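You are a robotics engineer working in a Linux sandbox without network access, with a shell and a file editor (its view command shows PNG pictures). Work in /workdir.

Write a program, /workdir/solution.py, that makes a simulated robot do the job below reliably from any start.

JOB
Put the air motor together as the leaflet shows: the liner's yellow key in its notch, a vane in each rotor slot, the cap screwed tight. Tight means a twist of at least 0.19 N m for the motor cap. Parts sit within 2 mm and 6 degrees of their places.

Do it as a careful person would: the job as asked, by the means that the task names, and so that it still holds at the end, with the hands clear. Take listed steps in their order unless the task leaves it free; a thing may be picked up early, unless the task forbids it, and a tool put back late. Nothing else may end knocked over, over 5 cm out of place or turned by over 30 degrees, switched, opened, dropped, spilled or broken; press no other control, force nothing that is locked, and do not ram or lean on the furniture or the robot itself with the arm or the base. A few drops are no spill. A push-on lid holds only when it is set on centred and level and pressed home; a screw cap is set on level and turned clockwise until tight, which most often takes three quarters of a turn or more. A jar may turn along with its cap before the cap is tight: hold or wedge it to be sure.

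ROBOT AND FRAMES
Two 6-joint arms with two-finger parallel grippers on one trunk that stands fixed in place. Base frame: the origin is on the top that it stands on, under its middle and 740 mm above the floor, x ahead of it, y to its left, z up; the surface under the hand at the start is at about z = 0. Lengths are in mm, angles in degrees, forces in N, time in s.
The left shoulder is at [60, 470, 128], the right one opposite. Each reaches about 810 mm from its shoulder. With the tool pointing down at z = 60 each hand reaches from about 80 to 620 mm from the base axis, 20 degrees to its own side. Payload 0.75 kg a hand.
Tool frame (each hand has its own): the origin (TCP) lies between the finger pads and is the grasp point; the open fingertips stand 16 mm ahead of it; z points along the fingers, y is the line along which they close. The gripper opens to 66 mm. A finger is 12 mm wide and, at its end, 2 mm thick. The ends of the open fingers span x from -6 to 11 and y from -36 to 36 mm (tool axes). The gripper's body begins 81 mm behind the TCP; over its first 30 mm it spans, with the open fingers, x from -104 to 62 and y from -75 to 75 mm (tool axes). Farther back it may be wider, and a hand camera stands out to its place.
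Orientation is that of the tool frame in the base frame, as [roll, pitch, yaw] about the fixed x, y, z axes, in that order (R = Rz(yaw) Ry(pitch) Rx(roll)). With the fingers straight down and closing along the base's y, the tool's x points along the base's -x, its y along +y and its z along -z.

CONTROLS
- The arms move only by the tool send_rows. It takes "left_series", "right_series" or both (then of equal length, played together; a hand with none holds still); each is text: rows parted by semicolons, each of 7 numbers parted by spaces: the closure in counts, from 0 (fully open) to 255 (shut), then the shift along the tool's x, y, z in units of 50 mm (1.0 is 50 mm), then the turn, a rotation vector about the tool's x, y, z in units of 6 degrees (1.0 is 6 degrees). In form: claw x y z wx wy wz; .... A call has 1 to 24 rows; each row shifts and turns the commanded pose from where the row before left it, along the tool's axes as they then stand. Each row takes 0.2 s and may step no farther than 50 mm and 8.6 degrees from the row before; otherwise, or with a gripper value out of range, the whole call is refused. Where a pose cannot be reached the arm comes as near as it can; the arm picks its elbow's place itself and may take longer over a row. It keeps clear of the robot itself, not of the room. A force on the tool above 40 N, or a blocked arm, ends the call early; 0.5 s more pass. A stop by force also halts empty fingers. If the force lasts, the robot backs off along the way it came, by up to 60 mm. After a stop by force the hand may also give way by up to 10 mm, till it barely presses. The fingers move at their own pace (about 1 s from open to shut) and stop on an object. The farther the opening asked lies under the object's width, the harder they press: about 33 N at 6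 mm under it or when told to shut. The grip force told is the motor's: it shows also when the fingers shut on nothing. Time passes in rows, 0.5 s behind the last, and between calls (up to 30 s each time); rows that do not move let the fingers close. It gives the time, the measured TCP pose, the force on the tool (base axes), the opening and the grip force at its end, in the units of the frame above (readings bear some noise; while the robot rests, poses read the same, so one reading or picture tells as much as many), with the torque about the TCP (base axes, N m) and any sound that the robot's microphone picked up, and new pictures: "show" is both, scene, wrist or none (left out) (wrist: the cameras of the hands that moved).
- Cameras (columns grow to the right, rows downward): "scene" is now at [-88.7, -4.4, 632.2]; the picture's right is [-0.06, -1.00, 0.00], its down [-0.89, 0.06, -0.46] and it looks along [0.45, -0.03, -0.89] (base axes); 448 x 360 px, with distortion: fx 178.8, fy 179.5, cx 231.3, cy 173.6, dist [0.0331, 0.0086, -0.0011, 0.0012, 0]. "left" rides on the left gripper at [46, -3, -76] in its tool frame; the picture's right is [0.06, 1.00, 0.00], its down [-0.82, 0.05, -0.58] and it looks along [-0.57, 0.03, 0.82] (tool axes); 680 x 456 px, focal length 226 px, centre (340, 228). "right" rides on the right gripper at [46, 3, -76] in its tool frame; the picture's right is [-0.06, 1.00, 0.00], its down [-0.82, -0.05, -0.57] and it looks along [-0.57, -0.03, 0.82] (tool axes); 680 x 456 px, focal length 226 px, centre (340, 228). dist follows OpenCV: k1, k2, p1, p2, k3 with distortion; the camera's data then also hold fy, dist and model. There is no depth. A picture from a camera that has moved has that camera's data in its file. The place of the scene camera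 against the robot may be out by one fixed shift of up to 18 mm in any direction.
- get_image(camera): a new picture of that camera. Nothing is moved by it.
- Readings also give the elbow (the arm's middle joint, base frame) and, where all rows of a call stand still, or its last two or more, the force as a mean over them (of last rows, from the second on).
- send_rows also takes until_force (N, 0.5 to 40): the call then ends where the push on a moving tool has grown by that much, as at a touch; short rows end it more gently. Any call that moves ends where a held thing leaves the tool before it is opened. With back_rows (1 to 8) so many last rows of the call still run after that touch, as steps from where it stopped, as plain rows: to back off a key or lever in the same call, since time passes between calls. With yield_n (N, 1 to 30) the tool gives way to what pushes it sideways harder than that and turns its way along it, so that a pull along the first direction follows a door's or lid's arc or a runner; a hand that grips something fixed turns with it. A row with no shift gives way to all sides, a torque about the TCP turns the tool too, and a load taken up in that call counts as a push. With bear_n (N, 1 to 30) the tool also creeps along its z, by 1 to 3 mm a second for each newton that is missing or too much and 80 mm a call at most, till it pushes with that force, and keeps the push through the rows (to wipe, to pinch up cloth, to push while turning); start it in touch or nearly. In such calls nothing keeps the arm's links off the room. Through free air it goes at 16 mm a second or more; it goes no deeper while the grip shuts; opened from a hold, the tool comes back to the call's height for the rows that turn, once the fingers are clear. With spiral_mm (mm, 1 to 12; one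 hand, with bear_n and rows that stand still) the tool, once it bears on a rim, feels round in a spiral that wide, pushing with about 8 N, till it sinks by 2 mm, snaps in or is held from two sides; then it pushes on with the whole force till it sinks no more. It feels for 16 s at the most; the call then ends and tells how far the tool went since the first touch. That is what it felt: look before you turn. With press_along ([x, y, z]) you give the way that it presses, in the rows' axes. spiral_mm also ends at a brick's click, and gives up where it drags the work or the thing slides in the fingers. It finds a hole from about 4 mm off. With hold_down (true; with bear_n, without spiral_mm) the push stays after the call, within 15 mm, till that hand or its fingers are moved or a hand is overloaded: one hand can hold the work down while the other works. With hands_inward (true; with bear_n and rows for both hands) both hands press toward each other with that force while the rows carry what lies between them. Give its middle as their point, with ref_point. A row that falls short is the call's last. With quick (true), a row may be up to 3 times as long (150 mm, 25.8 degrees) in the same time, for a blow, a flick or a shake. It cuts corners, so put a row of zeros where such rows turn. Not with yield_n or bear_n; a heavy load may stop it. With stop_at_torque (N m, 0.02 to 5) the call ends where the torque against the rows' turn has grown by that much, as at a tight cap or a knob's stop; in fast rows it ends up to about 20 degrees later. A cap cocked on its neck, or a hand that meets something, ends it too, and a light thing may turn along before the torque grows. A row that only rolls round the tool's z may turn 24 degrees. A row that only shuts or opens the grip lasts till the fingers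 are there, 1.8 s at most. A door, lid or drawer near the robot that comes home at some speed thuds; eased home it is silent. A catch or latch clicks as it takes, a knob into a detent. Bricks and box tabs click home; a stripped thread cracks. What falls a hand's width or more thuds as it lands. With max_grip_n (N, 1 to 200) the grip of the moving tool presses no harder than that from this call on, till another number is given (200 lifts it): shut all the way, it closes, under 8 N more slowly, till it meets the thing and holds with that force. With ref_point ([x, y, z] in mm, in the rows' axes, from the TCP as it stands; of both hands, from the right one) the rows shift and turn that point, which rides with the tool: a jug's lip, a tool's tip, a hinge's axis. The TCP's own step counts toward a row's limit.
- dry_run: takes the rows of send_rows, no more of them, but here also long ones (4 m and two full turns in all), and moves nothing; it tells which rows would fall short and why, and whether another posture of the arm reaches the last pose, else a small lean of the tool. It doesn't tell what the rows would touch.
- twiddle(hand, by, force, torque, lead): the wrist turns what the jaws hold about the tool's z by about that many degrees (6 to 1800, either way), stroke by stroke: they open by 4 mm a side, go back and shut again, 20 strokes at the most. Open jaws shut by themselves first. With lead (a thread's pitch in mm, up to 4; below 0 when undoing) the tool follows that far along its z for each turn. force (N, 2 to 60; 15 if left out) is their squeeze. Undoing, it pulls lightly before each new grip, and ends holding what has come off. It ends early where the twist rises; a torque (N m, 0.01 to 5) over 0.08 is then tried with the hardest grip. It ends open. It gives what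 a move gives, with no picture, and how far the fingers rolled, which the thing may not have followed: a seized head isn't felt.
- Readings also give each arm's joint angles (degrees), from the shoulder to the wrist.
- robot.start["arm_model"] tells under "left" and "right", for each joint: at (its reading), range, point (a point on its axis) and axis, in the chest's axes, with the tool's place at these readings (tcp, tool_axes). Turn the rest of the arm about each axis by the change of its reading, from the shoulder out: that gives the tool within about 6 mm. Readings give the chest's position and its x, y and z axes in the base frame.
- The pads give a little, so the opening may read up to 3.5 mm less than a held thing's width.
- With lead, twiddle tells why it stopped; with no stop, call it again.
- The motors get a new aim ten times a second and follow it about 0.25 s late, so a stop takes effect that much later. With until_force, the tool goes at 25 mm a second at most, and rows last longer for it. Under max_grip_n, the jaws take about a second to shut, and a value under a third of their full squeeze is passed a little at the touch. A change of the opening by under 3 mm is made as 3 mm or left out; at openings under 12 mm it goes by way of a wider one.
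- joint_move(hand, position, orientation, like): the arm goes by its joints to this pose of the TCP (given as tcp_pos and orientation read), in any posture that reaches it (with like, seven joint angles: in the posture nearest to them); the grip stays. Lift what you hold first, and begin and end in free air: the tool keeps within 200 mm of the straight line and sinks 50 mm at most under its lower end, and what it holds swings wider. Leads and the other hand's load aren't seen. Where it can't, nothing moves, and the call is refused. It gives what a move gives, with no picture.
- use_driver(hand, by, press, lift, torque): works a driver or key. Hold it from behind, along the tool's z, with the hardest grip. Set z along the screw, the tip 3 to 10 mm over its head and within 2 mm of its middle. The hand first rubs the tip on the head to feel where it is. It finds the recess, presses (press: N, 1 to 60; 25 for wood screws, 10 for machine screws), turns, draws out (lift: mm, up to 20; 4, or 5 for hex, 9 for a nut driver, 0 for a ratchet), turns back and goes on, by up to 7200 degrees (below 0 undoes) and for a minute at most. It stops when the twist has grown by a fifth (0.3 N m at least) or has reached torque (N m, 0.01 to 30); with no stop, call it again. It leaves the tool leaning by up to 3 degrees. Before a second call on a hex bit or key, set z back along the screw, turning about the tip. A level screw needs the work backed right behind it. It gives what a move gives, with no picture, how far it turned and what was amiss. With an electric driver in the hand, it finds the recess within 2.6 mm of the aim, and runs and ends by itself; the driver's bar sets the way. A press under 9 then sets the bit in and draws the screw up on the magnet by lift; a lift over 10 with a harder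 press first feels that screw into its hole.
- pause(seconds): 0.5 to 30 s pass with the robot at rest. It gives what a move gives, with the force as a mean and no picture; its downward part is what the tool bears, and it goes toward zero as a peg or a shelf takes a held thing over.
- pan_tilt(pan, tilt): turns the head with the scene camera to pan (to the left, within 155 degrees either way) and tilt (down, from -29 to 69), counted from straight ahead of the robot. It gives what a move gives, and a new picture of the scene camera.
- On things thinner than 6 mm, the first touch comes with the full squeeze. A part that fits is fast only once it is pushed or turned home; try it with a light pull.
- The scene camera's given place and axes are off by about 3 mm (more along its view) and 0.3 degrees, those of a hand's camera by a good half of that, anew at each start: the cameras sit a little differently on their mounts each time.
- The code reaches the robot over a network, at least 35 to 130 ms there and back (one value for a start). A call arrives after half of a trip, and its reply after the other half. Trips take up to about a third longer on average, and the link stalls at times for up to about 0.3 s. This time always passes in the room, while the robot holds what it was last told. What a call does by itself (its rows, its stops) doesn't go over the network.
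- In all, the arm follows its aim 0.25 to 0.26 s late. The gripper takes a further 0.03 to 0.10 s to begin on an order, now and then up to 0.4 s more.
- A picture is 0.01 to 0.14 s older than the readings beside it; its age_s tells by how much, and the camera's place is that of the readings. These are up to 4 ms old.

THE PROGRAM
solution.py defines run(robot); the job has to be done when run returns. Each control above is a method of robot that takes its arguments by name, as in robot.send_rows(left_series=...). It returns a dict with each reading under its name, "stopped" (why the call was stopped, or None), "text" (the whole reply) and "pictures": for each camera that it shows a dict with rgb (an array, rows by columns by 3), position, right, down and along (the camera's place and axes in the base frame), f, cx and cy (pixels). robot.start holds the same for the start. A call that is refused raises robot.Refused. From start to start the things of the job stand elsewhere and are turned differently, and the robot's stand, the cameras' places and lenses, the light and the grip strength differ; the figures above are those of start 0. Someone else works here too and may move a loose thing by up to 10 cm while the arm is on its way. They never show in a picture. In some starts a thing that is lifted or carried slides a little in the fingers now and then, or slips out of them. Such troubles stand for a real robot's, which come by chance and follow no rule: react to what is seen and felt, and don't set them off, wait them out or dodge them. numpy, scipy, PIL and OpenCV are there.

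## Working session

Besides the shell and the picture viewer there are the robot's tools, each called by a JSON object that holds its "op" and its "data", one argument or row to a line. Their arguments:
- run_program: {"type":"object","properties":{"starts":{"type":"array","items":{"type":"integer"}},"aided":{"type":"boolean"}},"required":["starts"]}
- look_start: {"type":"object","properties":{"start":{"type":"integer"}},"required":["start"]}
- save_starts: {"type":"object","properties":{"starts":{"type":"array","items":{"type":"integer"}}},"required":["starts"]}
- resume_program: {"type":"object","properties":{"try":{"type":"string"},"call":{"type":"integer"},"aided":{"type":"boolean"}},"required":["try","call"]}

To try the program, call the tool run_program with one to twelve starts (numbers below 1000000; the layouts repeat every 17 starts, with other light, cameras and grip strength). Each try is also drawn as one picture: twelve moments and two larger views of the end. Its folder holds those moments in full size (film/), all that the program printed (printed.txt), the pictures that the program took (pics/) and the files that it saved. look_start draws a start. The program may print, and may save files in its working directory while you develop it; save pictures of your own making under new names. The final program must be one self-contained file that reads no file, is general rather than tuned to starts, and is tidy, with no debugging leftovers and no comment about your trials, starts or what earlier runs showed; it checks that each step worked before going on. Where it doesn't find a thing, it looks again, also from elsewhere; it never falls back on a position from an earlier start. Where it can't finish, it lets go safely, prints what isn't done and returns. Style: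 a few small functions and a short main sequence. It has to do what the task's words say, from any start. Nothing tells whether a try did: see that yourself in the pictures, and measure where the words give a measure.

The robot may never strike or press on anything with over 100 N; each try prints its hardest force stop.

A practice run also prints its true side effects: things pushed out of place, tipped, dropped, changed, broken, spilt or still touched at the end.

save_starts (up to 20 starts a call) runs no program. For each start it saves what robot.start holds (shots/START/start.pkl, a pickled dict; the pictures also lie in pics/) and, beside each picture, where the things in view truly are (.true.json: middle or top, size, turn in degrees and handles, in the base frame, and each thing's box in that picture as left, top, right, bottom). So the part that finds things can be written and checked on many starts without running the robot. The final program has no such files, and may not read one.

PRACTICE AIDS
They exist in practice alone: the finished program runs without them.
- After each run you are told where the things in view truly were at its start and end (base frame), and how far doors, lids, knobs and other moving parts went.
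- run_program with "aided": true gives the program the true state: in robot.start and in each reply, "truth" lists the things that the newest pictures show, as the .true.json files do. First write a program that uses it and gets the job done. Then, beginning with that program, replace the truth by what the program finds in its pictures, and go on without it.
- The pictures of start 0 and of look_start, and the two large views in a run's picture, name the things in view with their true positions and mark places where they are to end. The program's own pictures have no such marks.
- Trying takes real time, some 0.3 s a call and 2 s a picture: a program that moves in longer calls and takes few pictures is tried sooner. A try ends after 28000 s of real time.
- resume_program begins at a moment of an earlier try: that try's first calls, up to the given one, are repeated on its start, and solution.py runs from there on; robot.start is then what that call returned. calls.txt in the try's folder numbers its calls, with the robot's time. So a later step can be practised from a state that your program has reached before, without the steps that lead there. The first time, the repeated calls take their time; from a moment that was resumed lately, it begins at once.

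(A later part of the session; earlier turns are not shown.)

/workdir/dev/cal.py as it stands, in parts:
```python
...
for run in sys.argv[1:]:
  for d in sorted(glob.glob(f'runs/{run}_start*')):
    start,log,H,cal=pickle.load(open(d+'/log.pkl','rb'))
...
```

```bash
cd /workdir && sed -n 800,1090p solution.py
```

```text
        bench.block.pose = fit(BLOCK, bench.block.pose, near, doubt(5, 1, 0.3, 4), bench.things(bench.block)).pose
        matches = [best_match(VANE, [pose], grid(3, 1), nearest_views(views, pose[:3, 3]), 0.8, [bench.block])
                   for pose in bench.block.pose @ POCKETS]
    poses = [pose for score, pose in sorted(matches, key=lambda match: -match[0]) if score > 0.15]
    for vane in bench.loose(bench.vanes):
        vane.pose = poses.pop(0) if poses else None


def read_table(bench, scene, views):
    """Finds the loose things in these pictures, and takes whatever else is there for an obstacle."""
    low, high = covered_cells([scene, *views])
    covered = (low | high) & ~footprints([bench.mast, bench.housing], 12)
    for thing in bench.loose([bench.cap, bench.plate, bench.block, bench.liner, bench.rotor]):
        thing.pose = pick_out(bench, thing, covered, views)
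        if thing.pose is not None:
            covered &= ~footprints([thing], 12)
    count_vanes(bench, views)
    unknown = depth(depth(low & ~footprints(bench.things(), 20)) < 14) < 14
    bench.heights = np.minimum(45 + 1.5 * depth(unknown), 280) * unknown


def survey(bench):
    """Looks over the whole table with both hands."""
    views = []
    for arm in bench.arms:
        park(arm)
    for arm in bench.arms:
        for x, back in LOOKOUTS:
            arm.swing(arm.solve(shift(x, 230 * arm.sign, 290) @ downward(0, back * DEG)))
            views.append(arm.look())
        park(arm)
    read_table(bench, scene_view(bench.robot, bench.scene_offset), views)


def all_in_place(bench):
    """Whether the scene camera still shows the loose things where they were."""
    view = scene_view(bench.robot, bench.scene_offset)
    scores = [0 if thing.pose is None else best_match(thing.shape, [thing.pose], grid(12, 2), [view], 0.8, bench.things(thing))[0]
              for thing in bench.loose([bench.cap, bench.plate, bench.block, bench.liner])]
    return min(scores) > 0.55


# ------------------------------------------------------------------ planning

PAD = shift(3.5, 0, 15)  # where the fingertips touch, in the tool's frame
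RUN_UP, NEAR = (1.2, 4.3, 4.6), (0.35, 1.2, 2.2)  # degrees that base, shoulder and elbow still have to go
AWKWARD = 10  # an effort above which a part is first moved to a better spot
HANDY = (np.abs(norm(np.abs(CELLS) - [60, 470, 0], axis=-1) - 370) < 110) & (np.abs(CELLS[..., 1]) < 400) & (CELLS[..., 0] > 130)
Plan = namedtuple("Plan", "effort arm pose grip")


def midpoint(thing):
    return carry(thing.pose, centre(thing.shape)[None])[0]


def middle(thing):
    """The spot on the table under a part's midpoint."""
    return midpoint(thing) * [1, 1, 0]


def hand_points(width):
    """Points on the fingers and points on the gripper's body."""
    back = np.array([0, 7, 15, 25, 40, 60])
    fingers = [np.column_stack([x, side * y, 16 - back]) for side in (1, -1)
               for x in (-1.5 - 0.36 * back, 3.5 + 0 * back, 8.5 + 0.2 * back)
               for y in (width / 2 + 0.1 * back, width / 2 + 2 + 0.445 * back)]
    face = np.stack(np.meshgrid(np.linspace(-104, 62, 8), np.linspace(-75, 75, 7), -81), -1).reshape(-1, 3)
    return np.vstack(fingers), np.vstack([face, face[::3] - [0, 0, 35]])


def collides(bench, points, margin, without):
    hit = points[..., 2] < bench.clutter(points) + margin - 3
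    for thing in bench.things():
        if thing not in without:
            hit |= inside(thing.shape, carry(inv(thing.pose), points), margin)
    return hit.any(-1)


def crowding(bench, arm, q, width, without):
    """A cost for each posture: zero with room to spare, infinite where the arm would hit something."""
    elbow, wrist, tool = arm.links(q + arm.bias[:6])
    fingers, body = (carry(tool, points) for points in hand_points(width))
    limb = np.concatenate([np.linspace(a[:, :3, 3], b[:, :3, 3], 5, axis=1) for a, b in
                           ((elbow, wrist), (wrist, tool @ shift(z=-130)))], 1)
    cost = np.zeros(len(q))
    for room, price in ((0, np.inf), (3, 3), (8, 1)):
        hit = collides(bench, body, 8 + 2 * room, without) | collides(bench, limb, 45 + 2 * room, without)
        cost[hit | collides(bench, fingers + [0, 0, room], 1.5 + room, without)] += price
    return cost


def effort(bench, arm, poses, width, without):
    """What it costs to bring the tool down to each of these poses."""
    flat = poses.reshape(-1, 4, 4)
    q, raised = arm.solve(flat), arm.solve(shift(z=60) @ flat)
    able = within_limits(q, 4 * DEG) & within_limits(raised) & (flat[:, 2, 2] < -0.5) & (np.abs(flat[:, 2, 1]) < 0.15)
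    cost = np.full(len(flat), np.inf)
    lean, stretch = np.arccos(-flat[able, 2, 2].clip(-1, 1)), np.maximum(62 * DEG - (q + raised)[able, 2] / 2, 0)
    cost[able] = (lean / (25 * DEG)) ** 2 + (stretch / (15 * DEG)) ** 2 + (q[able, 5] / (200 * DEG)) ** 2
    cost[able] += crowding(bench, arm, q[able], width, without)
    return cost.reshape(poses.shape[:-2])


def detour(arm, poses):
    """A small cost for poses that lie far from where the arm is, or near to where it ran into trouble."""
    apart = norm(arm.solve(poses)[:, None] - [arm.aim, *arm.snags], axis=-1)
    return 0.5 * np.fmin(apart[:, 0], 1) + (apart[:, 1:] < 25 * DEG).sum(1)


def opening(shape):
    return min(shape.width + 20, OPEN)


def grips(shape, pose):
    """Poses of the tool on a part, closing level where the part is now, and what speaks against each."""
    upper_end = turned_over(shape) if tilt(pose) > 150 * DEG else np.eye(4)
    uphill = np.arctan2(pose[2, 1], pose[2, 0]) if aslant(pose) else 0
    yaws = np.array([0, np.pi]) if shape is VANE else uphill + np.arange(0, 360, 15) * DEG
    yaws, leans = (values.ravel() for values in np.meshgrid(yaws, np.arange(-90, 91, 5) * DEG))
    deeper = 8 * np.abs(np.sin(leans)) * (shape is not VANE)
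    hold = shape.hold + deeper * np.cos(leans) + 5 * np.abs(np.sin(leans)) * (shape is PLATE)
    hidden = np.minimum((wrapped(yaws) / (55 * DEG)) ** 4, 12) * (shape is LINER) + 2 * (leans < -7 * DEG) * (shape is VANE)
    return upper_end @ shift(z=hold) @ downward(yaws, leans) @ shift(z=deeper) @ inv(PAD), hidden


def plan(bench, thing, start, goals):
    """The best hand and grip for taking a thing from a start to one of the poses that goals(start) gives."""
    best = Plan(np.inf, None, start, None)
    flipped = [start @ turned_over(thing.shape)] if thing.shape.name in EITHER_WAY_UP else []
    for arm in bench.arms:
        for pose in [start, *flipped]:
            options, cost = grips(thing.shape, pose)
            cost = cost + effort(bench, arm, pose @ options, opening(thing.shape), [thing]) + detour(arm, pose @ options)
            for k in np.argsort(cost):
                if cost[k] < best.effort:
                    total = cost[k] + goal_effort(bench, arm, thing, goals(pose) @ options[k]).min()
                    if total < best.effort:
                        best = Plan(total, arm, pose, options[k])
    return best


def goal_effort(bench, arm, thing, poses):
    return effort(bench, arm, poses, thing.shape.width + 10, [thing, *bench.fitted])


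def best_goal(bench, thing, goals):
    """The one of these poses to which the held part is brought most easily."""
    tools = goals @ inv(thing.held)
    costs = goal_effort(bench, thing.arm, thing, tools) + detour(thing.arm, tools)
    if np.isinf(costs.min()):
        raise Trouble(f"the {thing.shape.name} can't be put down as it is held")
    return goals[costs.argmin()]


def roomy_spots(bench, thing):
    """Poses on the table at which a part can be set down, turned every way."""
    room, poses = depth(~footprints(bench.things(thing), 0) & (bench.heights == 0)) * HANDY, []
    for _ in range(4):
        spot = CELLS[np.unravel_index(room.argmax(), room.shape)]
        room[norm(CELLS - spot, axis=-1) < 120] = 0
        poses.extend(shift(*spot) @ spins(30))
    return np.array(poses)


def stopovers(bench, thing, goals):
    """Moves across the table after which the part is more easily taken to its goals."""
    moves = roomy_spots(bench, thing) @ shift(*-middle(thing))
    efforts = np.array([plan(bench, thing, move @ thing.pose, goals).effort for move in moves])
    return moves[efforts <= efforts.min() + 0.7]


def travel(bench, arm, goal):
    """Up, across and down to a pose, with the other arm out of the way."""
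    park(bench.arms[arm is bench.arms[0]])
    if norm(gap(goal, arm.tool(arm.aim)) * [1, 1, 0, 100, 100, 100]) > 30:
        rise(arm)
        way = np.linspace(arm.aim, arm.solve(hover(arm, goal)), 12)
        if np.isinf(crowding(bench, arm, way, arm.width(), []).sum()):
            arm.swing(arm.solve(shift(280, 250 * arm.sign, 270) @ downward(-40 * DEG * arm.sign)))
        arm.swing(way[-1])
    arm.swing(arm.solve(goal))


def run_down(arm, gate, point):
    """By way of the run-up to a pose, with all big joints turning one way."""
    arm.swing(arm.solve(arm.backed(gate, RUN_UP)))
    arm.slide((arm.backed(gate, NEAR) - arm.tool(arm.aim))[:3, 3], 14)
    return arm.ease(gate, point)


# ------------------------------------------------------------------ close looks

def move_along(things, pose):
    """Notes a new pose for the first thing. The others ride with it."""
    move = pose @ inv(things[0].pose)
    for thing in things:
        if thing.pose is not None:
            thing.pose = move @ thing.pose


def sight_block(bench, view, reach):
    block, others = bench.block, bench.things(bench.block)
    guess = best_match(BLOCK, block.pose @ turn(2, np.array([-3, 0, 3]) * DEG), grid(reach, 1.5), [view], 1.5, others)[1]
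    seen = fit(BLOCK, guess, [view], doubt(3, 1.5, 0.1, 3), others)
    if seen.share > 0.6:
        move_along(bench.loose([block, *bench.vanes]), seen.pose)


def sight_motor(bench, view, *held):
    """Finds out where this hand sees the housing, and how the rotor stands in it."""
    housing, rotor = bench.housing, bench.rotor
    seen = fit(HOUSING, housing.pose, [view], doubt(0.7, 0.7, 0.02, 0.2), [*bench.things(housing), *held])
    if seen.share > 0.5:
        move_along([housing, *bench.fitted], seen.pose)
    if rotor in bench.fitted and bench.plate not in (*bench.fitted, *held):
        others, steps = [*bench.things(rotor), *held], 11 if len(bench.fitted) == 1 else 5
        guess = best_match(ROTOR, rotor.pose @ turn(2, np.arange(-steps, steps + 1) * 4 * DEG), grid(1, 1), [view], 1.2, others)[1]
        seen = fit(ROTOR, guess, [view], doubt(0.7, 0.3, 0.1, 5), others)
        if seen.share > 0.45:
            move_along([rotor, *(vane for vane in bench.vanes if vane in bench.fitted)], seen.pose)


def accept(thing, seen, least):
    """Takes a sighting for the part's pose, or else counts the part as missing."""
    if seen.share < least:
        thing.misses.append(middle(thing))
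        thing.pose = None
        raise Trouble(f"the {thing.shape.name} is not where it was")
    thing.pose = seen.pose


def look_around(bench, point):
    """Close pictures of a point from three sides."""
    arm, views = bench.nearest_arm(point), []
    arm.grip(OPEN)
    for yaw in (0, -110, 110, 55, -55):
        q = viewpoints(arm, [*point[:2], max(point[2], 20)], yaw, 20, 95)
        q = q[crowding(bench, arm, q, OPEN, []) < 2]
        if len(q) and len(views) < 3:
            travel(bench, arm, arm.tool(q[0]))
            views.append(arm.look())
    return views


def likeliest(shape, guesses, shifts, views, others):
    """The best fit near any of these guesses, either way up, and wherever a liner's key points."""
    guesses = [pose for _, pose in matches(shape, guesses, shifts, views, 2.0, others)[:6]]
    if shape.name not in EITHER_WAY_UP:
        guesses.append(guesses[0] @ turned_over(shape))
    if shape is LINER:
        guesses += [best_match(KEY, guess @ spins(3), grid(2, 1), views, 1.2, others)[1] for guess in guesses[::6]]
    fits = [fit(shape, guess, views, doubt(3, 1, 2 if aslant(guess, 3) else 0.3, 10), others, FAR_FIT) for guess in guesses]
    return max(fits, key=lambda seen: seen.proof)


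def inspect(bench, thing):
    """Finds out how a loose part stands, lies or leans on something."""
    shape, others, views = thing.shape, bench.things(thing), look_around(bench, midpoint(thing))
    if not views:
        return
    seen = likeliest(shape, [thing.pose, *shift(*middle(thing)) @ shape.rests], grid(24, 2), views, others)
    if seen.share < 0.6:
        pivot = shift(*midpoint(Thing(shape, seen.pose)))
        leaning = likeliest(shape, pivot @ LEANS @ inv(pivot) @ seen.pose, grid(10, 2, (0, 4, 8, 12)), views, others)
        seen = leaning if leaning.share > seen.share + 0.1 else seen
    accept(thing, seen, 0.35)


def sight(bench, arm, thing, reach):
    """Finds out where this hand sees a loose part, within that reach of where it is expected."""
    view, shape, others = arm.look(), thing.shape, bench.things(thing)
    if shape is VANE:
        sight_block(bench, view, 2 * reach)
    guess = best_match(shape, [thing.pose], grid(reach, 0.75), [view], 1.2, others)[1]
    spread = doubt(1, 0.4, 0.5, 0.5) if shape is VANE else doubt(3, 1, 1.5 if aslant(guess) else 0.3, 5)
    seen = fit(shape, guess, [view], spread, others)
    accept(thing, seen, 0.38)


def sight_held(bench, thing):
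    """Finds out how the part sits in the fingers, in which it may have slid or swivelled."""
    arm, shape, others = thing.arm, thing.shape, bench.things()
    view, tool = arm.look(), arm.tool()
    if not holds(arm, shape):
        raise Trouble(f"the {shape.name} has slipped out")
    steps = [1, 0.5, 1, 0, 0, 0] if shape is VANE else [1.5, 0.5, 1.5, 0.6 * DEG, 3 * DEG, 2 * DEG]
    spread = np.diag(steps) @ np.kron(np.eye(2), tool[:3, :3].T)
    seen = fit(shape, tool @ thing.held, [view], spread, others)
    if shape is not VANE:  # a vane shows edge-on, which tells no more than where its end is
        slips = tool @ PAD @ turn(1, np.arange(-24, 25, 4) * DEG) @ inv(PAD) @ thing.held
        guess = best_match(shape, slips, grid(8, 1)[:, [0, 2, 1]] @ tool[:3, :3].T, [view], 1.5, others)[1]
```

```bash
cd /workdir && sed -n 1090,1380p solution.py
```

```text
        guess = best_match(shape, slips, grid(8, 1)[:, [0, 2, 1]] @ tool[:3, :3].T, [view], 1.5, others)[1]
        slipped = fit(shape, guess, [view], spread, others)
        seen = slipped if slipped.share > seen.share + 0.08 else seen
    if shape is not VANE and seen.share < 0.3:
        raise Trouble(f"the {shape.name} can't be made out in the fingers")
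    thing.held, thing.pose = inv(tool) @ seen.pose, seen.pose
    return view


def seated(bench, arm, thing):
    """Whether a part that was let go shows in its seat. If not, notes where it shows instead."""
    view, heights = arm.look(), np.arange(-2, 16, 0.5)
    sight_motor(bench, view)
    score, pose = best_match(thing.shape, [thing.pose], grid(0.7, 0.7, heights), [view], 1.0, bench.things(thing))
    if score > 0.2 and (thing.shape is VANE or pose[2, 3] <= thing.pose[2, 3] + 5):
        return True
    thing.pose = pose
    return False


# ------------------------------------------------------------------ taking a part

def holds(arm, shape):
    return arm.claw == 255 and max(shape.width - 4.5, 0.9) < arm.width() < shape.width + 2


def find(bench, thing):
    if thing.pose is None or not all_in_place(bench):
        survey(bench)
    if thing.pose is None:
        raise Trouble(f"the {thing.shape.name} was not found")
    if thing.shape is not VANE:
        inspect(bench, thing)


def just_above(thing, grip):
    """The tool's pose for a grip, raised until the fingers are clear of the part."""
    shape = thing.shape
    return shift(z=shape.width / 2 + 15 if aslant(thing.pose) else shape.top - shape.hold + 6) @ thing.pose @ grip


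def approach(bench, thing, goals):
    """Brings an open hand above a part, looking and planning until both agree. Gives the hand and its grip."""
    for looks in range(5):
        cost, arm, thing.pose, grip = plan(bench, thing, thing.pose, goals)
        if np.isinf(cost):
            raise Trouble(f"no hand can get at the {thing.shape.name}")
        stand = arm.backed(just_above(thing, grip), RUN_UP)
        if looks and norm(gap(stand, arm.tool(arm.aim)) * [1, 1, 0.3, 40, 40, 40]) < 12:
            return arm, grip
        arm.grip(opening(thing.shape))
        travel(bench, arm, stand)
        sight(bench, arm, thing, 6)
    raise Trouble(f"the {thing.shape.name} won't show clearly")


def close_in(bench, arm, thing, grip):
    """Whether the open fingers got down round the part, after a last look from just above it."""
    for _ in range(3):
        run_down(arm, just_above(thing, grip), PAD[:, 3])
        sight(bench, arm, thing, 3)
        if norm(gap(thing.pose @ grip, arm.tool())[:2]) < 3:
            return arm.ease(thing.pose @ grip, PAD[:, 3])[2] > -2.5
        rise(arm)
    return False


def take(bench, thing, goals):
    arm, grip = approach(bench, thing, goals)
    if not close_in(bench, arm, thing, grip):
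        raise Trouble(f"the fingers did not get round the {thing.shape.name}")
    arm.grip(0)
    if not holds(arm, thing.shape):
        raise Trouble(f"the fingers missed the {thing.shape.name}")
    held = inv(arm.tool()) @ thing.pose
    off_middle = carry(held, np.array([[0, 0, thing.shape.hold]]))[0, 1]
    thing.arm, thing.held = arm, shift(y=-off_middle) @ held
    if midpoint(thing)[2] < FLOOR:
        thing.taken_from = thing.pose
    arm.lift(28)
    view = sight_held(bench, thing)
    if thing.shape is VANE:
        sight_block(bench, view, 9)


# ------------------------------------------------------------------ putting a part

ENTRY = {"rotor": 9.8, "liner": 33.5, "vane": 33.4, "end plate": 9.2, "cap": 34}  # how far above its seat a part enters
RELEASE = {"rotor": 0, "liner": 0, "vane": 14, "end plate": 0, "cap": -1}  # and how far above it the fingers open


def seats(bench, thing):
    """The poses in which a part may end."""
    housing = bench.housing.pose
    if thing.shape is ROTOR:  # slots aslant to the arm that brings the vanes, so that it can lean along each
        slants = turn(2, bearing(bench.arms[0], housing[:, 3]) + np.array([38, 45, 52]) * DEG)[:, None] @ QUARTERS
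        return shift(*housing[:3, 3] + [0, 0, FLOOR - 9.8]) @ slants.reshape(-1, 4, 4)
    if thing.shape is LINER:
        return housing @ shift(z=FLOOR) @ spins(360)
    if thing.shape is VANE:
        return bench.rotor.pose @ QUARTERS[bench.vanes.index(thing)] @ shift(11.9, 0, 9.8) @ spins(180)
    if thing.shape is PLATE:
        return shift(*(bench.rotor.pose - housing)[:2, 3]) @ housing @ shift(z=LINER_TOP) @ spins(15)
    return housing @ shift(z=CAP_ON) @ spins(15)


def line_up(bench, thing):
    """Brings the held part to just above where it enters, and gives its seat."""
    arm, above = thing.arm, shift(z=ENTRY[thing.shape.name] + 2)
    for _ in range(3):
        rise(arm)
        travel(bench, arm, arm.backed(above @ best_goal(bench, thing, seats(bench, thing)) @ inv(thing.held), RUN_UP))
        sight_motor(bench, sight_held(bench, thing), thing)
        seat = best_goal(bench, thing, seats(bench, thing))
        run_down(arm, above @ seat @ inv(thing.held), thing.held[:, 3])
        sight_held(bench, thing)
        miss = gap(above @ seat, thing.pose)
        if norm(miss[:2]) < 1.3 and norm(miss[3:]) < 2.5 * DEG:
            break
    return seat


def lower(bench, thing, pose, tolerance=3):
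    """Eases the held part down to a pose, with a wiggle if it catches, and stops pressing there."""
    arm, goal, point = thing.arm, pose @ inv(thing.held), thing.held[:, 3]
    lag, free = arm.aim - arm.joints(), arm.sag()
    if arm.ease(goal, point)[2] < -tolerance:
        arm.wiggle(8 * DEG)
        arm.ease(goal, point, free + 13 - arm.sag())
        sight_held(bench, thing)
        if gap(pose, thing.pose)[2] < -tolerance:
            raise Trouble(f"the {thing.shape.name} does not go in")
    arm.play([arm.joints() + lag])


def let_go(thing, pose):
    arm, thing.arm, thing.pose = thing.arm, None, pose
    arm.grip(min(thing.shape.width + 12, OPEN))
    arm.lift(34)


def set_down(bench, thing, pose):
    """Puts the held part on the table, by touch."""
    arm, gate = thing.arm, shift(z=16) @ pose @ inv(thing.held)
    travel(bench, arm, arm.backed(gate, RUN_UP))
    run_down(arm, gate, thing.held[:, 3])
    lower(bench, thing, shift(z=-2) @ pose, np.inf)
    let_go(thing, pose)
    park(arm)


def fetch(bench, thing, goals):
    """Takes a part for one of these goals, by way of a better spot if it lies awkwardly."""
    if thing.shape is not VANE and plan(bench, thing, thing.pose, lambda _: goals).effort > AWKWARD:
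        moves = stopovers(bench, thing, lambda _: goals)
        take(bench, thing, lambda pose: moves @ pose)
        set_down(bench, thing, best_goal(bench, thing, moves @ thing.taken_from))
        inspect(bench, thing)
    take(bench, thing, lambda _: goals)


def tip(bench, thing, angle):
    """Sets a part down tipped by this angle: upright, on its side or upside down."""
    length = 2 * centre(thing.shape)[2]
    rests = tipped(angle, (thing.shape.width if angle == 90 else length) / 2, length, roomy_spots(bench, thing), spins(15))
    fetch(bench, thing, rests)
    set_down(bench, thing, best_goal(bench, thing, rests))
    inspect(bench, thing)


def install(bench, thing):
    """Takes a part to its seat. One that has fallen over is first stood up, by quarter turns."""
    if thing.arm is None:
        find(bench, thing)
        for _ in range(4):
            if thing.shape.name not in EITHER_WAY_UP and tilt(thing.pose) > 45 * DEG:
                tip(bench, thing, 0 if aslant(thing.pose) else 90)
        fetch(bench, thing, seats(bench, thing))
    arm, seat = thing.arm, line_up(bench, thing)
    lower(bench, thing, shift(z=RELEASE[thing.shape.name]) @ seat)
    let_go(thing, seat)
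    bench.fitted.append(thing)
    if not seated(bench, arm, thing):
        bench.fitted.remove(thing)
        take(bench, thing, lambda _: seats(bench, thing))
        raise Trouble(f"the {thing.shape.name} did not sit right")
    park(arm)


# ------------------------------------------------------------------ screwing the cap

def stroke(bench, arm, grip):
    """From where to where the last joint can turn with the hand on the cap."""
    q = np.tile(arm.solve(grip), (29, 1))
    q[:, 5] = np.linspace(-140, 140, 29) * DEG
    free = np.isfinite(effort(bench, arm, arm.tool(q), OPEN, bench.fitted))
    span = max((list(run) for able, run in groupby(range(29), free.item) if able), key=len, default=[])
    return q[span, 5]


def turn_cap(arm, cap, start, end):
    """Turns the cap, stroke by stroke, until it bears well over the twist that is asked for."""
    for _ in range(int(6 * 360 * DEG / (end - start))):
        idle = abs(arm.roll(start))
        arm.grip(0)
        if not holds(arm, CAP):
            raise Trouble("the fingers missed the cap")
        twists = [0]
        while arm.aim[5] < end:
            step = (20 if twists[-1] < 0.1 else 5) * DEG
            twists.append(arm.roll(arm.aim[5] + step) - idle)
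            cap.turned += step
            if min(twists[-2:]) > 0.3 or min(twists[-12:]) > 0.22:
                return
        arm.grip(OPEN)
    raise Trouble("the cap turns without getting tight")


def screw_tight(bench, cap):
    tip = np.array([0, 0, 15, 1])
    arm = bench.nearest_arm(bench.housing.pose[:, 3])
    grips = seats(bench, cap)[0] @ shift(z=CAP.hold) @ downward(np.arange(0, 360, 15) * DEG) @ shift(z=-tip[2])
    span = stroke(bench, arm, grips[0])
    if len(span) < 7:
        raise Trouble("there is no room to turn the cap")
    grip = grips[np.argmin(np.abs(arm.solve(grips)[:, 5] - span.mean()))]
    arm.grip(OPEN)
    travel(bench, arm, arm.backed(shift(z=21) @ grip, RUN_UP))
    run_down(arm, shift(z=21) @ grip, tip)
    if arm.ease(grip, tip)[2] < -3:
        raise Trouble("the fingers did not get round the cap")
    turn_cap(arm, cap, span[0], span[-1])
    if cap.turned < 180 * DEG:
        arm.roll(span[0])
        cap.turned = 0.0
        raise Trouble("the cap has jammed on its thread")


# ------------------------------------------------------------------ the job

def withdraw(bench):
    """Both hands up and clear, with a part that is still held, or else with open fingers."""
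    for arm in bench.arms:
        held = [thing for thing in bench.parts if thing.arm is arm]
        if not held and arm.claw == 255:
            arm.grip(min(arm.width() + 14, OPEN))
        if arm.tool()[2, 3] < 160:
            arm.lift(35)
        park(arm)
        for thing in held:
            if not holds(arm, thing.shape):
                thing.arm = thing.pose = None


def put_back(bench, things):
    """Sets down, where it came from, whichever of these things is still held."""
    for thing in things:
        if thing.arm is not None:
            set_down(bench, thing, thing.taken_from)


def insist(bench, step, *arguments, tries=8):
    """Whether a step worked out. After a trouble the hands draw back and try it again."""
    for arm in bench.arms:
        arm.snags = []
    for attempt in range(tries):
        try:
            if attempt:
                withdraw(bench)
            if attempt in (2, 4, 6):
                put_back(bench, [bench.rotor, bench.liner, bench.plate, bench.cap])
            step(bench, *arguments)
            return True
        except (Trouble, bench.robot.Refused) as trouble:
            print(f"Trouble: {trouble}.")
            for arm in bench.arms:
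                arm.snags.append(arm.aim)
    return False


def run(robot):
    bench = Bench(robot)
    steps = [("find the housing", calibrate), *((f"fit the {part.shape.name}", install, part) for part in bench.parts),
             ("screw the cap tight", screw_tight, bench.cap), ("draw the hands back", withdraw)]
    while steps and insist(bench, *steps[0][1:]):
        steps.pop(0)
    if steps:
        insist(bench, withdraw, tries=2)
        insist(bench, put_back, bench.parts, tries=2)
    print("Not done: " + ", ".join(step[0] for step in steps) + "." if steps else "The air motor is together and its cap is tight.")
```

{"op": "run_program", "data": {
  "starts": [195,196,197,198,199,200,201,202,203,204,205,206],
  "aided": false
}}

```text
start 195: the program ran to its end; ended at 726 s after 638 calls; force stops 0; side effects: none; picture: runs/039_start195/film.png
truly, at the start (base frame, mm): slotted rotor middle [198.0, 199.0, 27.0], turned 5.0 degrees; rotor vane middle [104.0, 280.0, 21.0], turned -11.0 degrees; rotor vane middle [97.0, 244.0, 21.0], turned -11.0 degrees; cylinder liner middle [90.0, -160.0, 17.0], turned 170.0 degrees; brass end plate middle [200.0, -147.0, 5.0], turned 72.0 degrees; motor cap middle [260.0, -247.0, 22.0], turned -165.0 degrees; torch middle [515.0, -470.0, 22.0], turned -105.0 degrees; notebook middle [475.0, 480.0, 7.0], turned -84.0 degrees; vane block middle [100.0, 260.0, 8.0], turned -101.0 degrees
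truly, at the end (base frame, mm): slotted rotor middle [145.0, 0.0, 79.0], turned -30.0 degrees; rotor vane middle [151.0, 10.0, 79.0], turned 61.0 degrees; rotor vane middle [139.0, -10.0, 79.0], turned -119.0 degrees; rotor vane middle [156.0, -7.0, 79.0], turned -29.0 degrees; rotor vane middle [135.0, 6.0, 79.0], turned -29.0 degrees; cylinder liner middle [143.0, 0.0, 79.0], turned -90.0 degrees; brass end plate middle [144.0, 0.0, 101.0], turned 87.0 degrees; motor cap middle [145.0, 0.0, 89.0], turned -133.0 degrees; notebook middle [475.0, 480.0, 7.0], turned -84.0 degrees; torch middle [515.0, -470.0, 22.0], turned -105.0 degrees; vane block middle [100.0, 259.0, 8.0], turned -101.0 degrees
The air motor is together and its cap is tight.

start 196: the program ran to its end; ended at 714 s after 652 calls; force stops 0; side effects: none; picture: runs/039_start196/film.png
truly, at the start (base frame, mm): slotted rotor middle [132.0, 3.0, 27.0], turned -15.0 degrees; rotor vane middle [327.0, 285.0, 21.0], turned -3.0 degrees; rotor vane middle [326.0, 249.0, 21.0], turned -3.0 degrees; rotor vane middle [324.0, 213.0, 21.0], turned -3.0 degrees; rotor vane middle [322.0, 177.0, 21.0], turned -3.0 degrees; cylinder liner middle [214.0, 181.0, 17.0], turned 126.0 degrees; brass end plate middle [226.0, -345.0, 5.0], turned -38.0 degrees; motor cap middle [94.0, -146.0, 22.0], turned -67.0 degrees; vane block middle [326.0, 265.0, 8.0], turned -93.0 degrees; leaflet middle [607.0, 57.0, 133.0], turned -89.0 degrees
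truly, at the end (base frame, mm): slotted rotor middle [245.0, 0.0, 79.0], turned -31.0 degrees; rotor vane middle [251.0, 11.0, 79.0], turned -120.0 degrees; rotor vane middle [239.0, -10.0, 79.0], turned -121.0 degrees; rotor vane middle [255.0, -6.0, 79.0], turned -32.0 degrees; rotor vane middle [234.0, 6.0, 79.0], turned -32.0 degrees; cylinder liner middle [244.0, 0.0, 79.0], turned -90.0 degrees; brass end plate middle [244.0, 0.0, 101.0], turned -9.0 degrees; motor cap middle [245.0, 0.0, 89.0], turned -51.0 degrees; vane block middle [330.0, 267.0, 8.0], turned -92.0 degrees; notebook middle [575.0, 480.0, 7.0], turned -84.0 degrees; torch middle [615.0, -470.0, 22.0], turned -105.0 degrees
The air motor is together and its cap is tight.

start 197: the program ran to its end; ended at 765 s after 666 calls; force stops 0; side effects: none; picture: runs/039_start197/film.png
truly, at the start (base frame, mm): slotted rotor middle [334.0, 109.0, 27.0], turned -27.0 degrees; cylinder liner middle [138.0, 21.0, 17.0], turned 159.0 degrees; brass end plate middle [332.0, 8.0, 5.0], turned -1.0 degrees; motor cap middle [113.0, -235.0, 22.0], turned -28.0 degrees; torch middle [615.0, -470.0, 22.0], turned -105.0 degrees; vane block middle [115.0, 258.0, 8.0], turned -99.0 degrees
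truly, at the end (base frame, mm): slotted rotor middle [245.0, 0.0, 79.0], turned -31.0 degrees; cylinder liner middle [243.0, 0.0, 79.0], turned -90.0 degrees; brass end plate middle [245.0, -1.0, 101.0], turned 15.0 degrees; motor cap middle [245.0, 0.0, 89.0], turned -28.0 degrees; vane block middle [115.0, 257.0, 8.0], turned -99.0 degrees; notebook middle [575.0, 480.0, 7.0], turned -84.0 degrees; torch middle [615.0, -470.0, 22.0], turned -105.0 degrees
The air motor is together and its cap is tight.

start 198: the program ran to its end; ended at 807 s after 720 calls; force stops 0; side effects: none; picture: runs/039_start198/film.png
truly, at the start (base frame, mm): slotted rotor middle [101.0, 123.0, 27.0], turned 143.0 degrees; rotor vane middle [252.0, 236.0, 21.0], turned 35.0 degrees; rotor vane middle [272.0, 206.0, 21.0], turned 35.0 degrees; rotor vane middle [293.0, 177.0, 21.0], turned 35.0 degrees; rotor vane middle [314.0, 147.0, 21.0], turned 35.0 degrees; cylinder liner middle [335.0, -30.0, 17.0], turned 65.0 degrees; brass end plate middle [264.0, -210.0, 5.0], turned 107.0 degrees; motor cap middle [194.0, -78.0, 22.0], turned -23.0 degrees; vane block middle [263.0, 219.0, 8.0], turned -55.0 degrees; leaflet middle [559.0, 25.0, 133.0], turned -84.0 degrees
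truly, at the end (base frame, mm): slotted rotor middle [245.0, 50.0, 79.0], turned 158.0 degrees; brass end plate middle [245.0, 51.0, 101.0], turned 125.0 degrees; motor cap middle [245.0, 50.0, 89.0], turned 13.0 degrees; vane block middle [265.0, 217.0, 8.0], turned -55.0 degrees; notebook middle [575.0, 530.0, 7.0], turned -84.0 degrees; torch middle [615.0, -420.0, 22.0], turned -105.0 degrees
Trouble: the end plate is not where it was.
The air motor is together and its cap is tight.

start 199: the program ran to its end; ended at 800 s after 658 calls; force stops 0; side effects: none; picture: runs/039_start199/film.png
truly, at the start (base frame, mm): slotted rotor middle [336.0, 315.0, 27.0], turned 17.0 degrees; cylinder liner middle [116.0, 36.0, 17.0], turned -154.0 degrees; brass end plate middle [115.0, -242.0, 5.0], turned 148.0 degrees; motor cap middle [337.0, -267.0, 22.0], turned -109.0 degrees; torch middle [615.0, -470.0, 22.0], turned -105.0 degrees; vane block middle [182.0, 291.0, 8.0], turned -95.0 degrees; notebook middle [575.0, 480.0, 7.0], turned -84.0 degrees
truly, at the end (base frame, mm): slotted rotor middle [245.0, 0.0, 79.0], turned -14.0 degrees; rotor vane middle [248.0, 11.0, 79.0], turned -104.0 degrees; rotor vane middle [259.0, -4.0, 79.0], turned -16.0 degrees; rotor vane middle [242.0, -12.0, 79.0], turned -104.0 degrees; rotor vane middle [233.0, 3.0, 79.0], turned -14.0 degrees; cylinder liner middle [243.0, 0.0, 79.0], turned -90.0 degrees; motor cap middle [245.0, 0.0, 89.0], turned -45.0 degrees; vane block middle [182.0, 289.0, 8.0], turned -95.0 degrees; notebook middle [575.0, 480.0, 7.0], turned -84.0 degrees; torch middle [615.0, -470.0, 22.0], turned -105.0 degrees; leaflet middle [438.0, 18.0, 133.0], turned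 -97.0 degrees
The air motor is together and its cap is tight.

start 200: the program ran to its end; ended at 787 s after 736 calls; force stops 0; side effects: none; picture: runs/039_start200/film.png
truly, at the start (base frame, mm): slotted rotor middle [181.0, 113.0, 27.0], turned 59.0 degrees; rotor vane middle [298.0, 246.0, 21.0], turned -12.0 degrees; rotor vane middle [291.0, 210.0, 21.0], turned -12.0 degrees; rotor vane middle [283.0, 175.0, 21.0], turned -12.0 degrees; rotor vane middle [276.0, 140.0, 21.0], turned -12.0 degrees; cylinder liner middle [422.0, 129.0, 17.0], turned 121.0 degrees; brass end plate middle [379.0, -162.0, 5.0], turned 82.0 degrees; motor cap middle [463.0, -31.0, 22.0], turned -107.0 degrees; vane block middle [294.0, 226.0, 8.0], turned -102.0 degrees; leaflet middle [631.0, 16.0, 133.0], turned -88.0 degrees
truly, at the end (base frame, mm): slotted rotor middle [345.0, 50.0, 79.0], turned 74.0 degrees; rotor vane middle [333.0, 53.0, 79.0], turned -16.0 degrees; rotor vane middle [356.0, 47.0, 79.0], turned -15.0 degrees; rotor vane middle [342.0, 39.0, 79.0], turned -105.0 degrees; rotor vane middle [348.0, 61.0, 79.0], turned -109.0 degrees; cylinder liner middle [344.0, 50.0, 79.0], turned -90.0 degrees; brass end plate middle [345.0, 50.0, 101.0], turned 97.0 degrees; motor cap middle [345.0, 50.0, 89.0], turned -86.0 degrees; vane block middle [298.0, 227.0, 8.0], turned -103.0 degrees
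The air motor is together and its cap is tight.

start 201: the program ran to its end; ended at 812 s after 727 calls; force stops 0; side effects: none; picture: runs/039_start201/film.png
truly, at the start (base frame, mm): slotted rotor middle [375.0, 217.0, 27.0], turned 169.0 degrees; cylinder liner middle [102.0, -71.0, 17.0], turned 54.0 degrees; brass end plate middle [258.0, -217.0, 5.0], turned -113.0 degrees; motor cap middle [322.0, -48.0, 22.0], turned 145.0 degrees; leaflet middle [552.0, 117.0, 133.0], turned -81.0 degrees; vane block middle [124.0, 229.0, 8.0], turned -94.0 degrees
truly, at the end (base frame, mm): slotted rotor middle [245.0, 50.0, 79.0], turned 153.0 degrees; rotor vane middle [251.0, 61.0, 79.0], turned -118.0 degrees; rotor vane middle [240.0, 39.0, 79.0], turned -118.0 degrees; rotor vane middle [256.0, 44.0, 79.0], turned -28.0 degrees; rotor vane middle [234.0, 56.0, 79.0], turned 153.0 degrees; cylinder liner middle [243.0, 50.0, 79.0], turned -90.0 degrees; brass end plate middle [245.0, 51.0, 101.0], turned -83.0 degrees; motor cap middle [245.0, 50.0, 89.0], turned 162.0 degrees; vane block middle [124.0, 222.0, 8.0], turned -93.0 degrees; notebook middle [575.0, 530.0, 7.0], turned -84.0 degrees; torch middle [615.0, -420.0, 22.0], turned -105.0 degrees; leaflet middle [552.0, 117.0, 133.0], turned -81.0 degrees
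Trouble: the liner is not where it was.
The air motor is together and its cap is tight.

start 202: the program ran to its end; ended at 744 s after 658 calls; force stops 0; side effects: none; picture: runs/039_start202/film.png
truly, at the start (base frame, mm): slotted rotor middle [316.0, 52.0, 27.0], turned 176.0 degrees; cylinder liner middle [220.0, -241.0, 17.0], turned -12.0 degrees; brass end plate middle [307.0, -207.0, 5.0], turned -165.0 degrees; motor cap middle [229.0, -517.0, 22.0], turned 76.0 degrees; leaflet middle [504.0, -205.0, 133.0], turned -77.0 degrees; vane block middle [129.0, 160.0, 8.0], turned -116.0 degrees; notebook middle [575.0, 380.0, 7.0], turned -84.0 degrees
truly, at the end (base frame, mm): slotted rotor middle [245.0, -100.0, 79.0], turned 161.0 degrees; rotor vane middle [241.0, -111.0, 79.0], turned -110.0 degrees; rotor vane middle [249.0, -89.0, 79.0], turned -110.0 degrees; rotor vane middle [234.0, -96.0, 79.0], turned -19.0 degrees; cylinder liner middle [244.0, -100.0, 79.0], turned -90.0 degrees; brass end plate middle [244.0, -100.0, 101.0], turned -118.0 degrees; motor cap middle [245.0, -100.0, 89.0], turned 158.0 degrees; leaflet middle [504.0, -205.0, 133.0], turned -77.0 degrees; notebook middle [575.0, 380.0, 7.0], turned -84.0 degrees; vane block middle [129.0, 158.0, 8.0], turned -116.0 degrees; torch middle [615.0, -570.0, 22.0], turned -105.0 degrees
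The air motor is together and its cap is tight.

start 203: the program ran to its end; ended at 910 s after 825 calls; force stops 0; side effects: none; picture: runs/039_start203/film.png
truly, at the start (base frame, mm): slotted rotor middle [385.0, -35.0, 17.0], turned -88.0 degrees; rotor vane middle [336.0, 177.0, 21.0], turned -24.0 degrees; rotor vane middle [321.0, 144.0, 21.0], turned -24.0 degrees; rotor vane middle [307.0, 111.0, 21.0], turned -24.0 degrees; rotor vane middle [292.0, 78.0, 21.0], turned -24.0 degrees; cylinder liner middle [282.0, -226.0, 17.0], turned -107.0 degrees; brass end plate middle [169.0, -65.0, 5.0], turned -60.0 degrees; motor cap middle [298.0, -349.0, 22.0], turned 172.0 degrees; vane block middle [328.0, 159.0, 8.0], turned -114.0 degrees; leaflet middle [559.0, -133.0, 133.0], turned -106.0 degrees; notebook middle [625.0, 380.0, 7.0], turned -84.0 degrees
truly, at the end (base frame, mm): slotted rotor middle [295.0, -100.0, 79.0], turned -17.0 degrees; cylinder liner middle [293.0, -100.0, 79.0], turned -90.0 degrees; brass end plate middle [295.0, -100.0, 101.0], turned -73.0 degrees; motor cap middle [295.0, -100.0, 89.0], turned -158.0 degrees; vane block middle [330.0, 158.0, 8.0], turned -114.0 degrees; notebook middle [625.0, 380.0, 7.0], turned -84.0 degrees; leaflet middle [559.0, -133.0, 133.0], turned -106.0 degrees
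Trouble: the cap is not where it was.
The air motor is together and its cap is tight.

start 204: the program ran to its end; ended at 737 s after 673 calls; force stops 0; side effects: none; picture: runs/039_start204/film.png
truly, at the start (base frame, mm): slotted rotor middle [211.0, 37.0, 27.0], turned -149.0 degrees; rotor vane middle [266.0, 253.0, 21.0], turned -17.0 degrees; rotor vane middle [256.0, 219.0, 21.0], turned -17.0 degrees; rotor vane middle [246.0, 184.0, 21.0], turned -17.0 degrees; rotor vane middle [235.0, 150.0, 21.0], turned -17.0 degrees; cylinder liner middle [414.0, -102.0, 17.0], turned 23.0 degrees; brass end plate middle [405.0, -232.0, 5.0], turned 168.0 degrees; motor cap middle [252.0, -175.0, 22.0], turned 152.0 degrees; vane block middle [261.0, 234.0, 8.0], turned -107.0 degrees; leaflet middle [602.0, -15.0, 133.0], turned -88.0 degrees
truly, at the end (base frame, mm): slotted rotor middle [345.0, -50.0, 79.0], turned 170.0 degrees; rotor vane middle [347.0, -37.0, 79.0], turned -98.0 degrees; rotor vane middle [343.0, -62.0, 79.0], turned -100.0 degrees; rotor vane middle [333.0, -48.0, 79.0], turned -9.0 degrees; rotor vane middle [356.0, -52.0, 79.0], turned -10.0 degrees; cylinder liner middle [343.0, -50.0, 79.0], turned -89.0 degrees; brass end plate middle [345.0, -50.0, 101.0], turned -175.0 degrees; motor cap middle [345.0, -50.0, 89.0], turned 160.0 degrees; vane block middle [262.0, 231.0, 8.0], turned -105.0 degrees; notebook middle [675.0, 430.0, 7.0], turned -84.0 degrees
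The air motor is together and its cap is tight.

start 205: the program ran to its end; ended at 798 s after 699 calls; force stops 0; side effects: none; picture: runs/039_start205/film.png
truly, at the start (base frame, mm): slotted rotor middle [151.0, 203.0, 27.0], turned -105.0 degrees; rotor vane middle [255.0, 269.0, 21.0], turned 11.0 degrees; rotor vane middle [261.0, 234.0, 21.0], turned 11.0 degrees; rotor vane middle [268.0, 199.0, 21.0], turned 11.0 degrees; rotor vane middle [275.0, 163.0, 21.0], turned 11.0 degrees; cylinder liner middle [277.0, -75.0, 17.0], turned 13.0 degrees; brass end plate middle [327.0, -176.0, 5.0], turned 75.0 degrees; motor cap middle [426.0, -55.0, 22.0], turned 71.0 degrees; vane block middle [258.0, 250.0, 8.0], turned -79.0 degrees; leaflet middle [654.0, 153.0, 133.0], turned -90.0 degrees
truly, at the end (base frame, mm): brass end plate middle [345.0, 50.0, 101.0], turned 85.0 degrees; motor cap middle [345.0, 50.0, 89.0], turned 89.0 degrees; vane block middle [258.0, 252.0, 8.0], turned -79.0 degrees
Trouble: the end plate is not where it was.
The air motor is together and its cap is tight.

start 206: the program ran to its end; ended at 771 s after 707 calls; force stops 0; side effects: none; picture: runs/039_start206/film.png
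truly, at the start (base frame, mm): slotted rotor middle [443.0, -28.0, 27.0], turned -49.0 degrees; rotor vane middle [391.0, 139.0, 21.0], turned 29.0 degrees; rotor vane middle [409.0, 107.0, 21.0], turned 29.0 degrees; rotor vane middle [426.0, 76.0, 21.0], turned 29.0 degrees; rotor vane middle [444.0, 44.0, 21.0], turned 29.0 degrees; cylinder liner middle [172.0, -275.0, 17.0], turned 147.0 degrees; brass end plate middle [372.0, -284.0, 5.0], turned -154.0 degrees; motor cap middle [271.0, -120.0, 22.0], turned -136.0 degrees; vane block middle [401.0, 121.0, 8.0], turned -61.0 degrees; leaflet middle [635.0, -113.0, 133.0], turned -89.0 degrees
truly, at the end (base frame, mm): slotted rotor middle [295.0, 0.0, 79.0], turned -25.0 degrees; rotor vane middle [301.0, 13.0, 79.0], turned -115.0 degrees; rotor vane middle [284.0, 5.0, 79.0], turned -23.0 degrees; rotor vane middle [306.0, -5.0, 79.0], turned -24.0 degrees; rotor vane middle [290.0, -11.0, 79.0], turned -115.0 degrees; cylinder liner middle [293.0, 0.0, 79.0], turned -90.0 degrees; motor cap middle [295.0, 0.0, 89.0], turned -132.0 degrees; vane block middle [399.0, 124.0, 8.0], turned -61.0 degrees; notebook middle [625.0, 480.0, 7.0], turned -84.0 degrees; torch middle [665.0, -470.0, 22.0], turned -105.0 degrees
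The air motor is together and its cap is tight.
```

View /workdir/runs/039_start205/film.png

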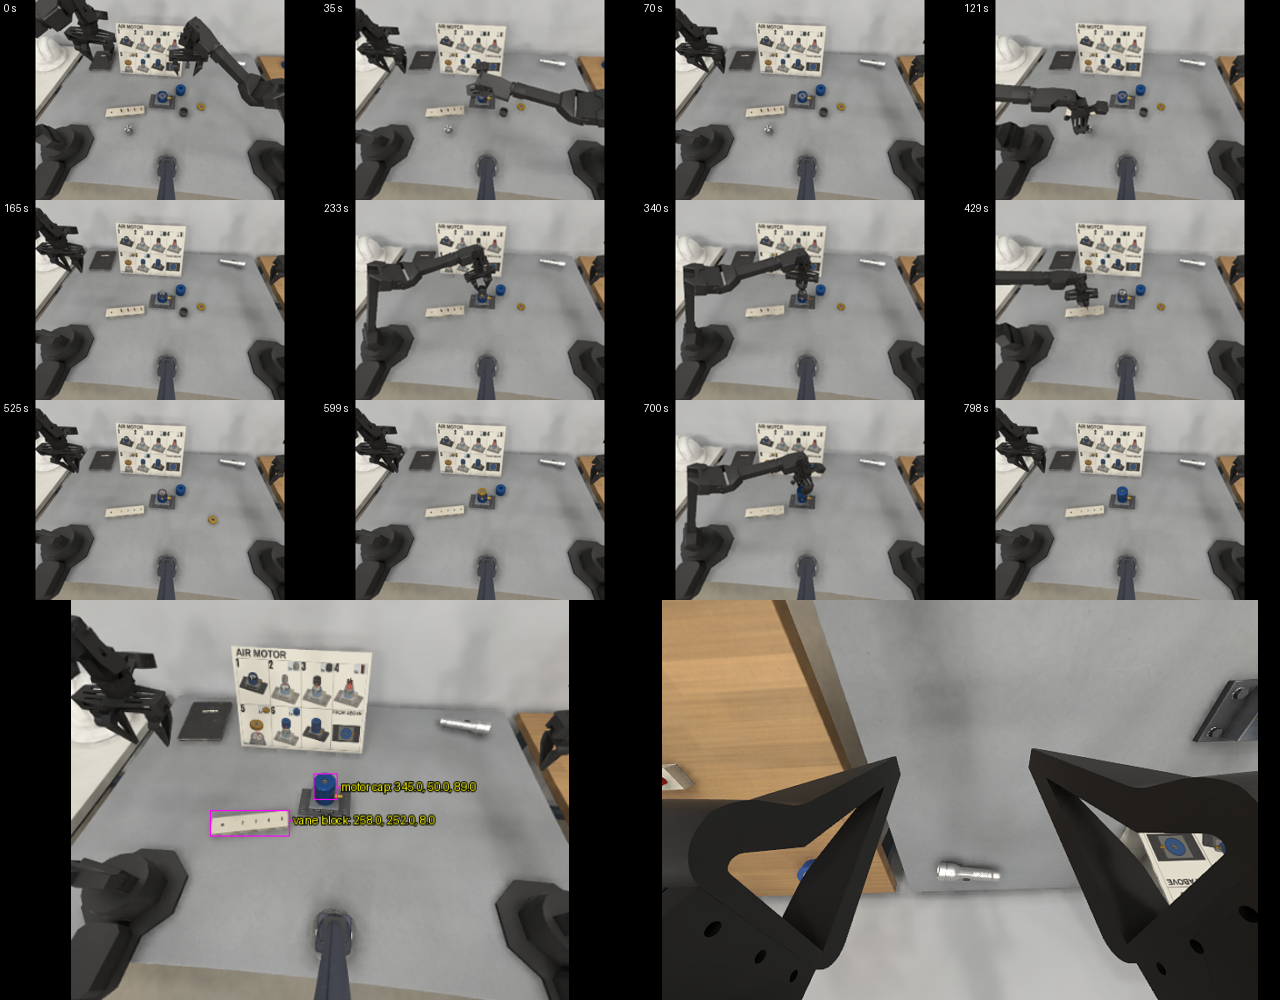

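```bash
cd /workdir && cp solution.py dev/final_039.py && ls runs/039_start205 && ls runs/039_start205/pics | wc -l && ls runs/039_start205/pics | tail -20 && tail -30 runs/039_start205/calls.txt | cut -c1-220 && cat runs/039_start205/printed.txt; cat dev/show.py
```

```text
calls.txt
film
film.png
pics
printed.txt
solution.py
216
576_right.json
576_right.png
580_right.json
580_right.png
585_right.json
585_right.png
593_right.json
593_right.png
610_right.json
610_right.png
614_right.json
614_right.png
621_right.json
621_right.png
624_right.json
624_right.png
632_right.json
632_right.png
652_right.json
652_right.png
668 760.1 s send_rows
669 761.2 s send_rows
670 762.4 s send_rows
671 763.6 s send_rows
672 764.8 s send_rows
673 766.0 s send_rows
674 767.0 s send_rows
675 770.8 s send_rows
676 772.2 s send_rows
677 773.4 s send_rows
678 774.6 s send_rows
679 775.8 s send_rows
680 777.0 s send_rows
681 778.2 s send_rows
682 779.4 s send_rows
683 780.5 s send_rows
684 781.7 s send_rows
685 782.9 s send_rows
686 784.1 s send_rows
687 785.3 s send_rows
688 786.5 s send_rows
689 787.6 s send_rows
690 788.8 s send_rows
691 790.0 s send_rows
692 791.0 s send_rows
693 791.8 s send_rows
694 792.6 s send_rows
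695 795.0 s send_rows
696 796.0 s send_rows
697 798.2 s joint_move
Trouble: the end plate is not where it was.
The air motor is together and its cap is tight.
from util import *
load('src/00_head.py','src/10_arm.py','src/20_see.py','src/30_shapes.py')
SH={s.name:s for s in (MAST,HOUSING,BLOCK,ROTOR,LINER,VANE,PLATE,CAP)}
def views(run,s):
    start,log,H,cal=pickle.load(open(f'runs/{run}_start{s}/log.pkl','rb'))
    arms={}
    for k,side in enumerate(('left','right')):
        A=arms[side]=Arm(Fake(start),side);A.bias=cal[k][0];A.mount=cal[k][1]
    out=[]
    for e in log:
        if e[0]=='scene':
            p=e[1]
            if p['rgb'].ndim<3: p['rgb']=cv2.imdecode(p['rgb'],1)
            v=View(p,shift(*(e[2] if len(e)>2 and int(run)>22 else (0,0,0)))@camera_pose(p),np.median(p['rgb'][100:200,140:300],(0,1)));v.rgb=p['rgb'];v.name='scene';v.t=None;v.truth=[];v.n=e[-1] if int(run)>22 else 0
        else:
            A=arms[e[0]];A.reading=A.reading|e[2];p=e[2]['pictures'][A.side]
            if p['rgb'].ndim<3: p['rgb']=cv2.imdecode(p['rgb'],1)
            v=View(p,A.camera(),A.white);v.rgb=p['rgb'];v.name=e[1];v.t=e[3] if len(e)>3 else None;v.truth=e[2].get('truth',[]);v.tool=A.tool();v.side=A.side;v.width=A.width()
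            if len(e)>5: v.things=[(SH[n],q) for n,q in e[4] if n in SH];v.n=e[5];v.items=[(SH.get(n,VANE),q) for n,q in e[3]]
            for sg in (1,-1): v.cover(carry(A.tool(),finger_outline(A.width(),sg)),3)
        v.start=s;out.append(v)
    return H,out
if __name__=='__main__':   # show.py run start n n n ...
    H,V=views(sys.argv[1],sys.argv[2]);ns=[int(a) for a in sys.argv[3:]];ims=[]
    for v in V:
        if v.n in ns:
            if getattr(v,'items',None): ims.append(draw(v,[(s,p,[t for t in v.things if norm(t[1]-p)>8]) for s,p in v.items],box=(220,165),scale=2,label=f'{v.n} {v.name}'))
            else: ims.append(cv2.resize(v.rgb[...,::-1],(440,330),interpolation=cv2.INTER_AREA))
    cv2.imwrite('view/a.png',tile(ims,min(3,len(ims))))
```

```bash
cd /workdir && cat > dev/inside.py <<'P'
"""inside.py RUN : for each try, the wrist picture that shows the open motor last (cropped round the housing)"""
import sys,glob,json,cv2,numpy as np,re,os
run=sys.argv[1];ims=[]
for d in sorted(glob.glob(f'runs/{run}_start*'),key=lambda d:int(d.split('start')[1])):
    if len(sys.argv)>2 and d.split('start')[1] not in sys.argv[2:]: continue
    fs=sorted(f for f in glob.glob(d+'/pics/*.png') if 'scene' not in f)
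    best=None
    # housing position: look for the picture with 4 red vanes on the blue housing, by colour
    cands=[]
    for f in fs:
        im=cv2.imread(f);h=cv2.cvtColor(im,cv2.COLOR_BGR2HSV)
        blue=((h[...,0]>100)&(h[...,0]<118)&(h[...,1]>130)&(h[...,2]>50))
        red=(((h[...,0]<9)|(h[...,0]>172))&(h[...,1]>110)&(h[...,2]>50))
        box=np.s_[150:400,240:440]
        if blue[box].sum()<300: continue
        ys,xs=np.nonzero(blue[box]);cx,cy=int(np.median(xs))+240,int(np.median(ys))+150
        r=red[max(cy-45,0):cy+45,cx-45:cx+45].sum()
        if r>12: cands.append((f,cx,cy,r))
    for f,cx,cy,r in cands[-2:]:
        im=cv2.imread(f);im=cv2.copyMakeBorder(im,100,100,100,100,cv2.BORDER_CONSTANT)
        c=cv2.resize(im[cy+100-55:cy+100+55,cx+100-55:cx+100+55],(270,270),interpolation=cv2.INTER_CUBIC)
        cv2.putText(c,d.split('start')[1]+' '+os.path.basename(f)[:-4],(3,14),0,0.45,(0,255,255),1);ims.append(c)
while len(ims)%6: ims.append(np.zeros_like(ims[0]))
cv2.imwrite('view/a.png',np.vstack([np.hstack(ims[i:i+6]) for i in range(0,len(ims),6)]))
P
python3 dev/inside.py 039
```

```text
(no output)
```

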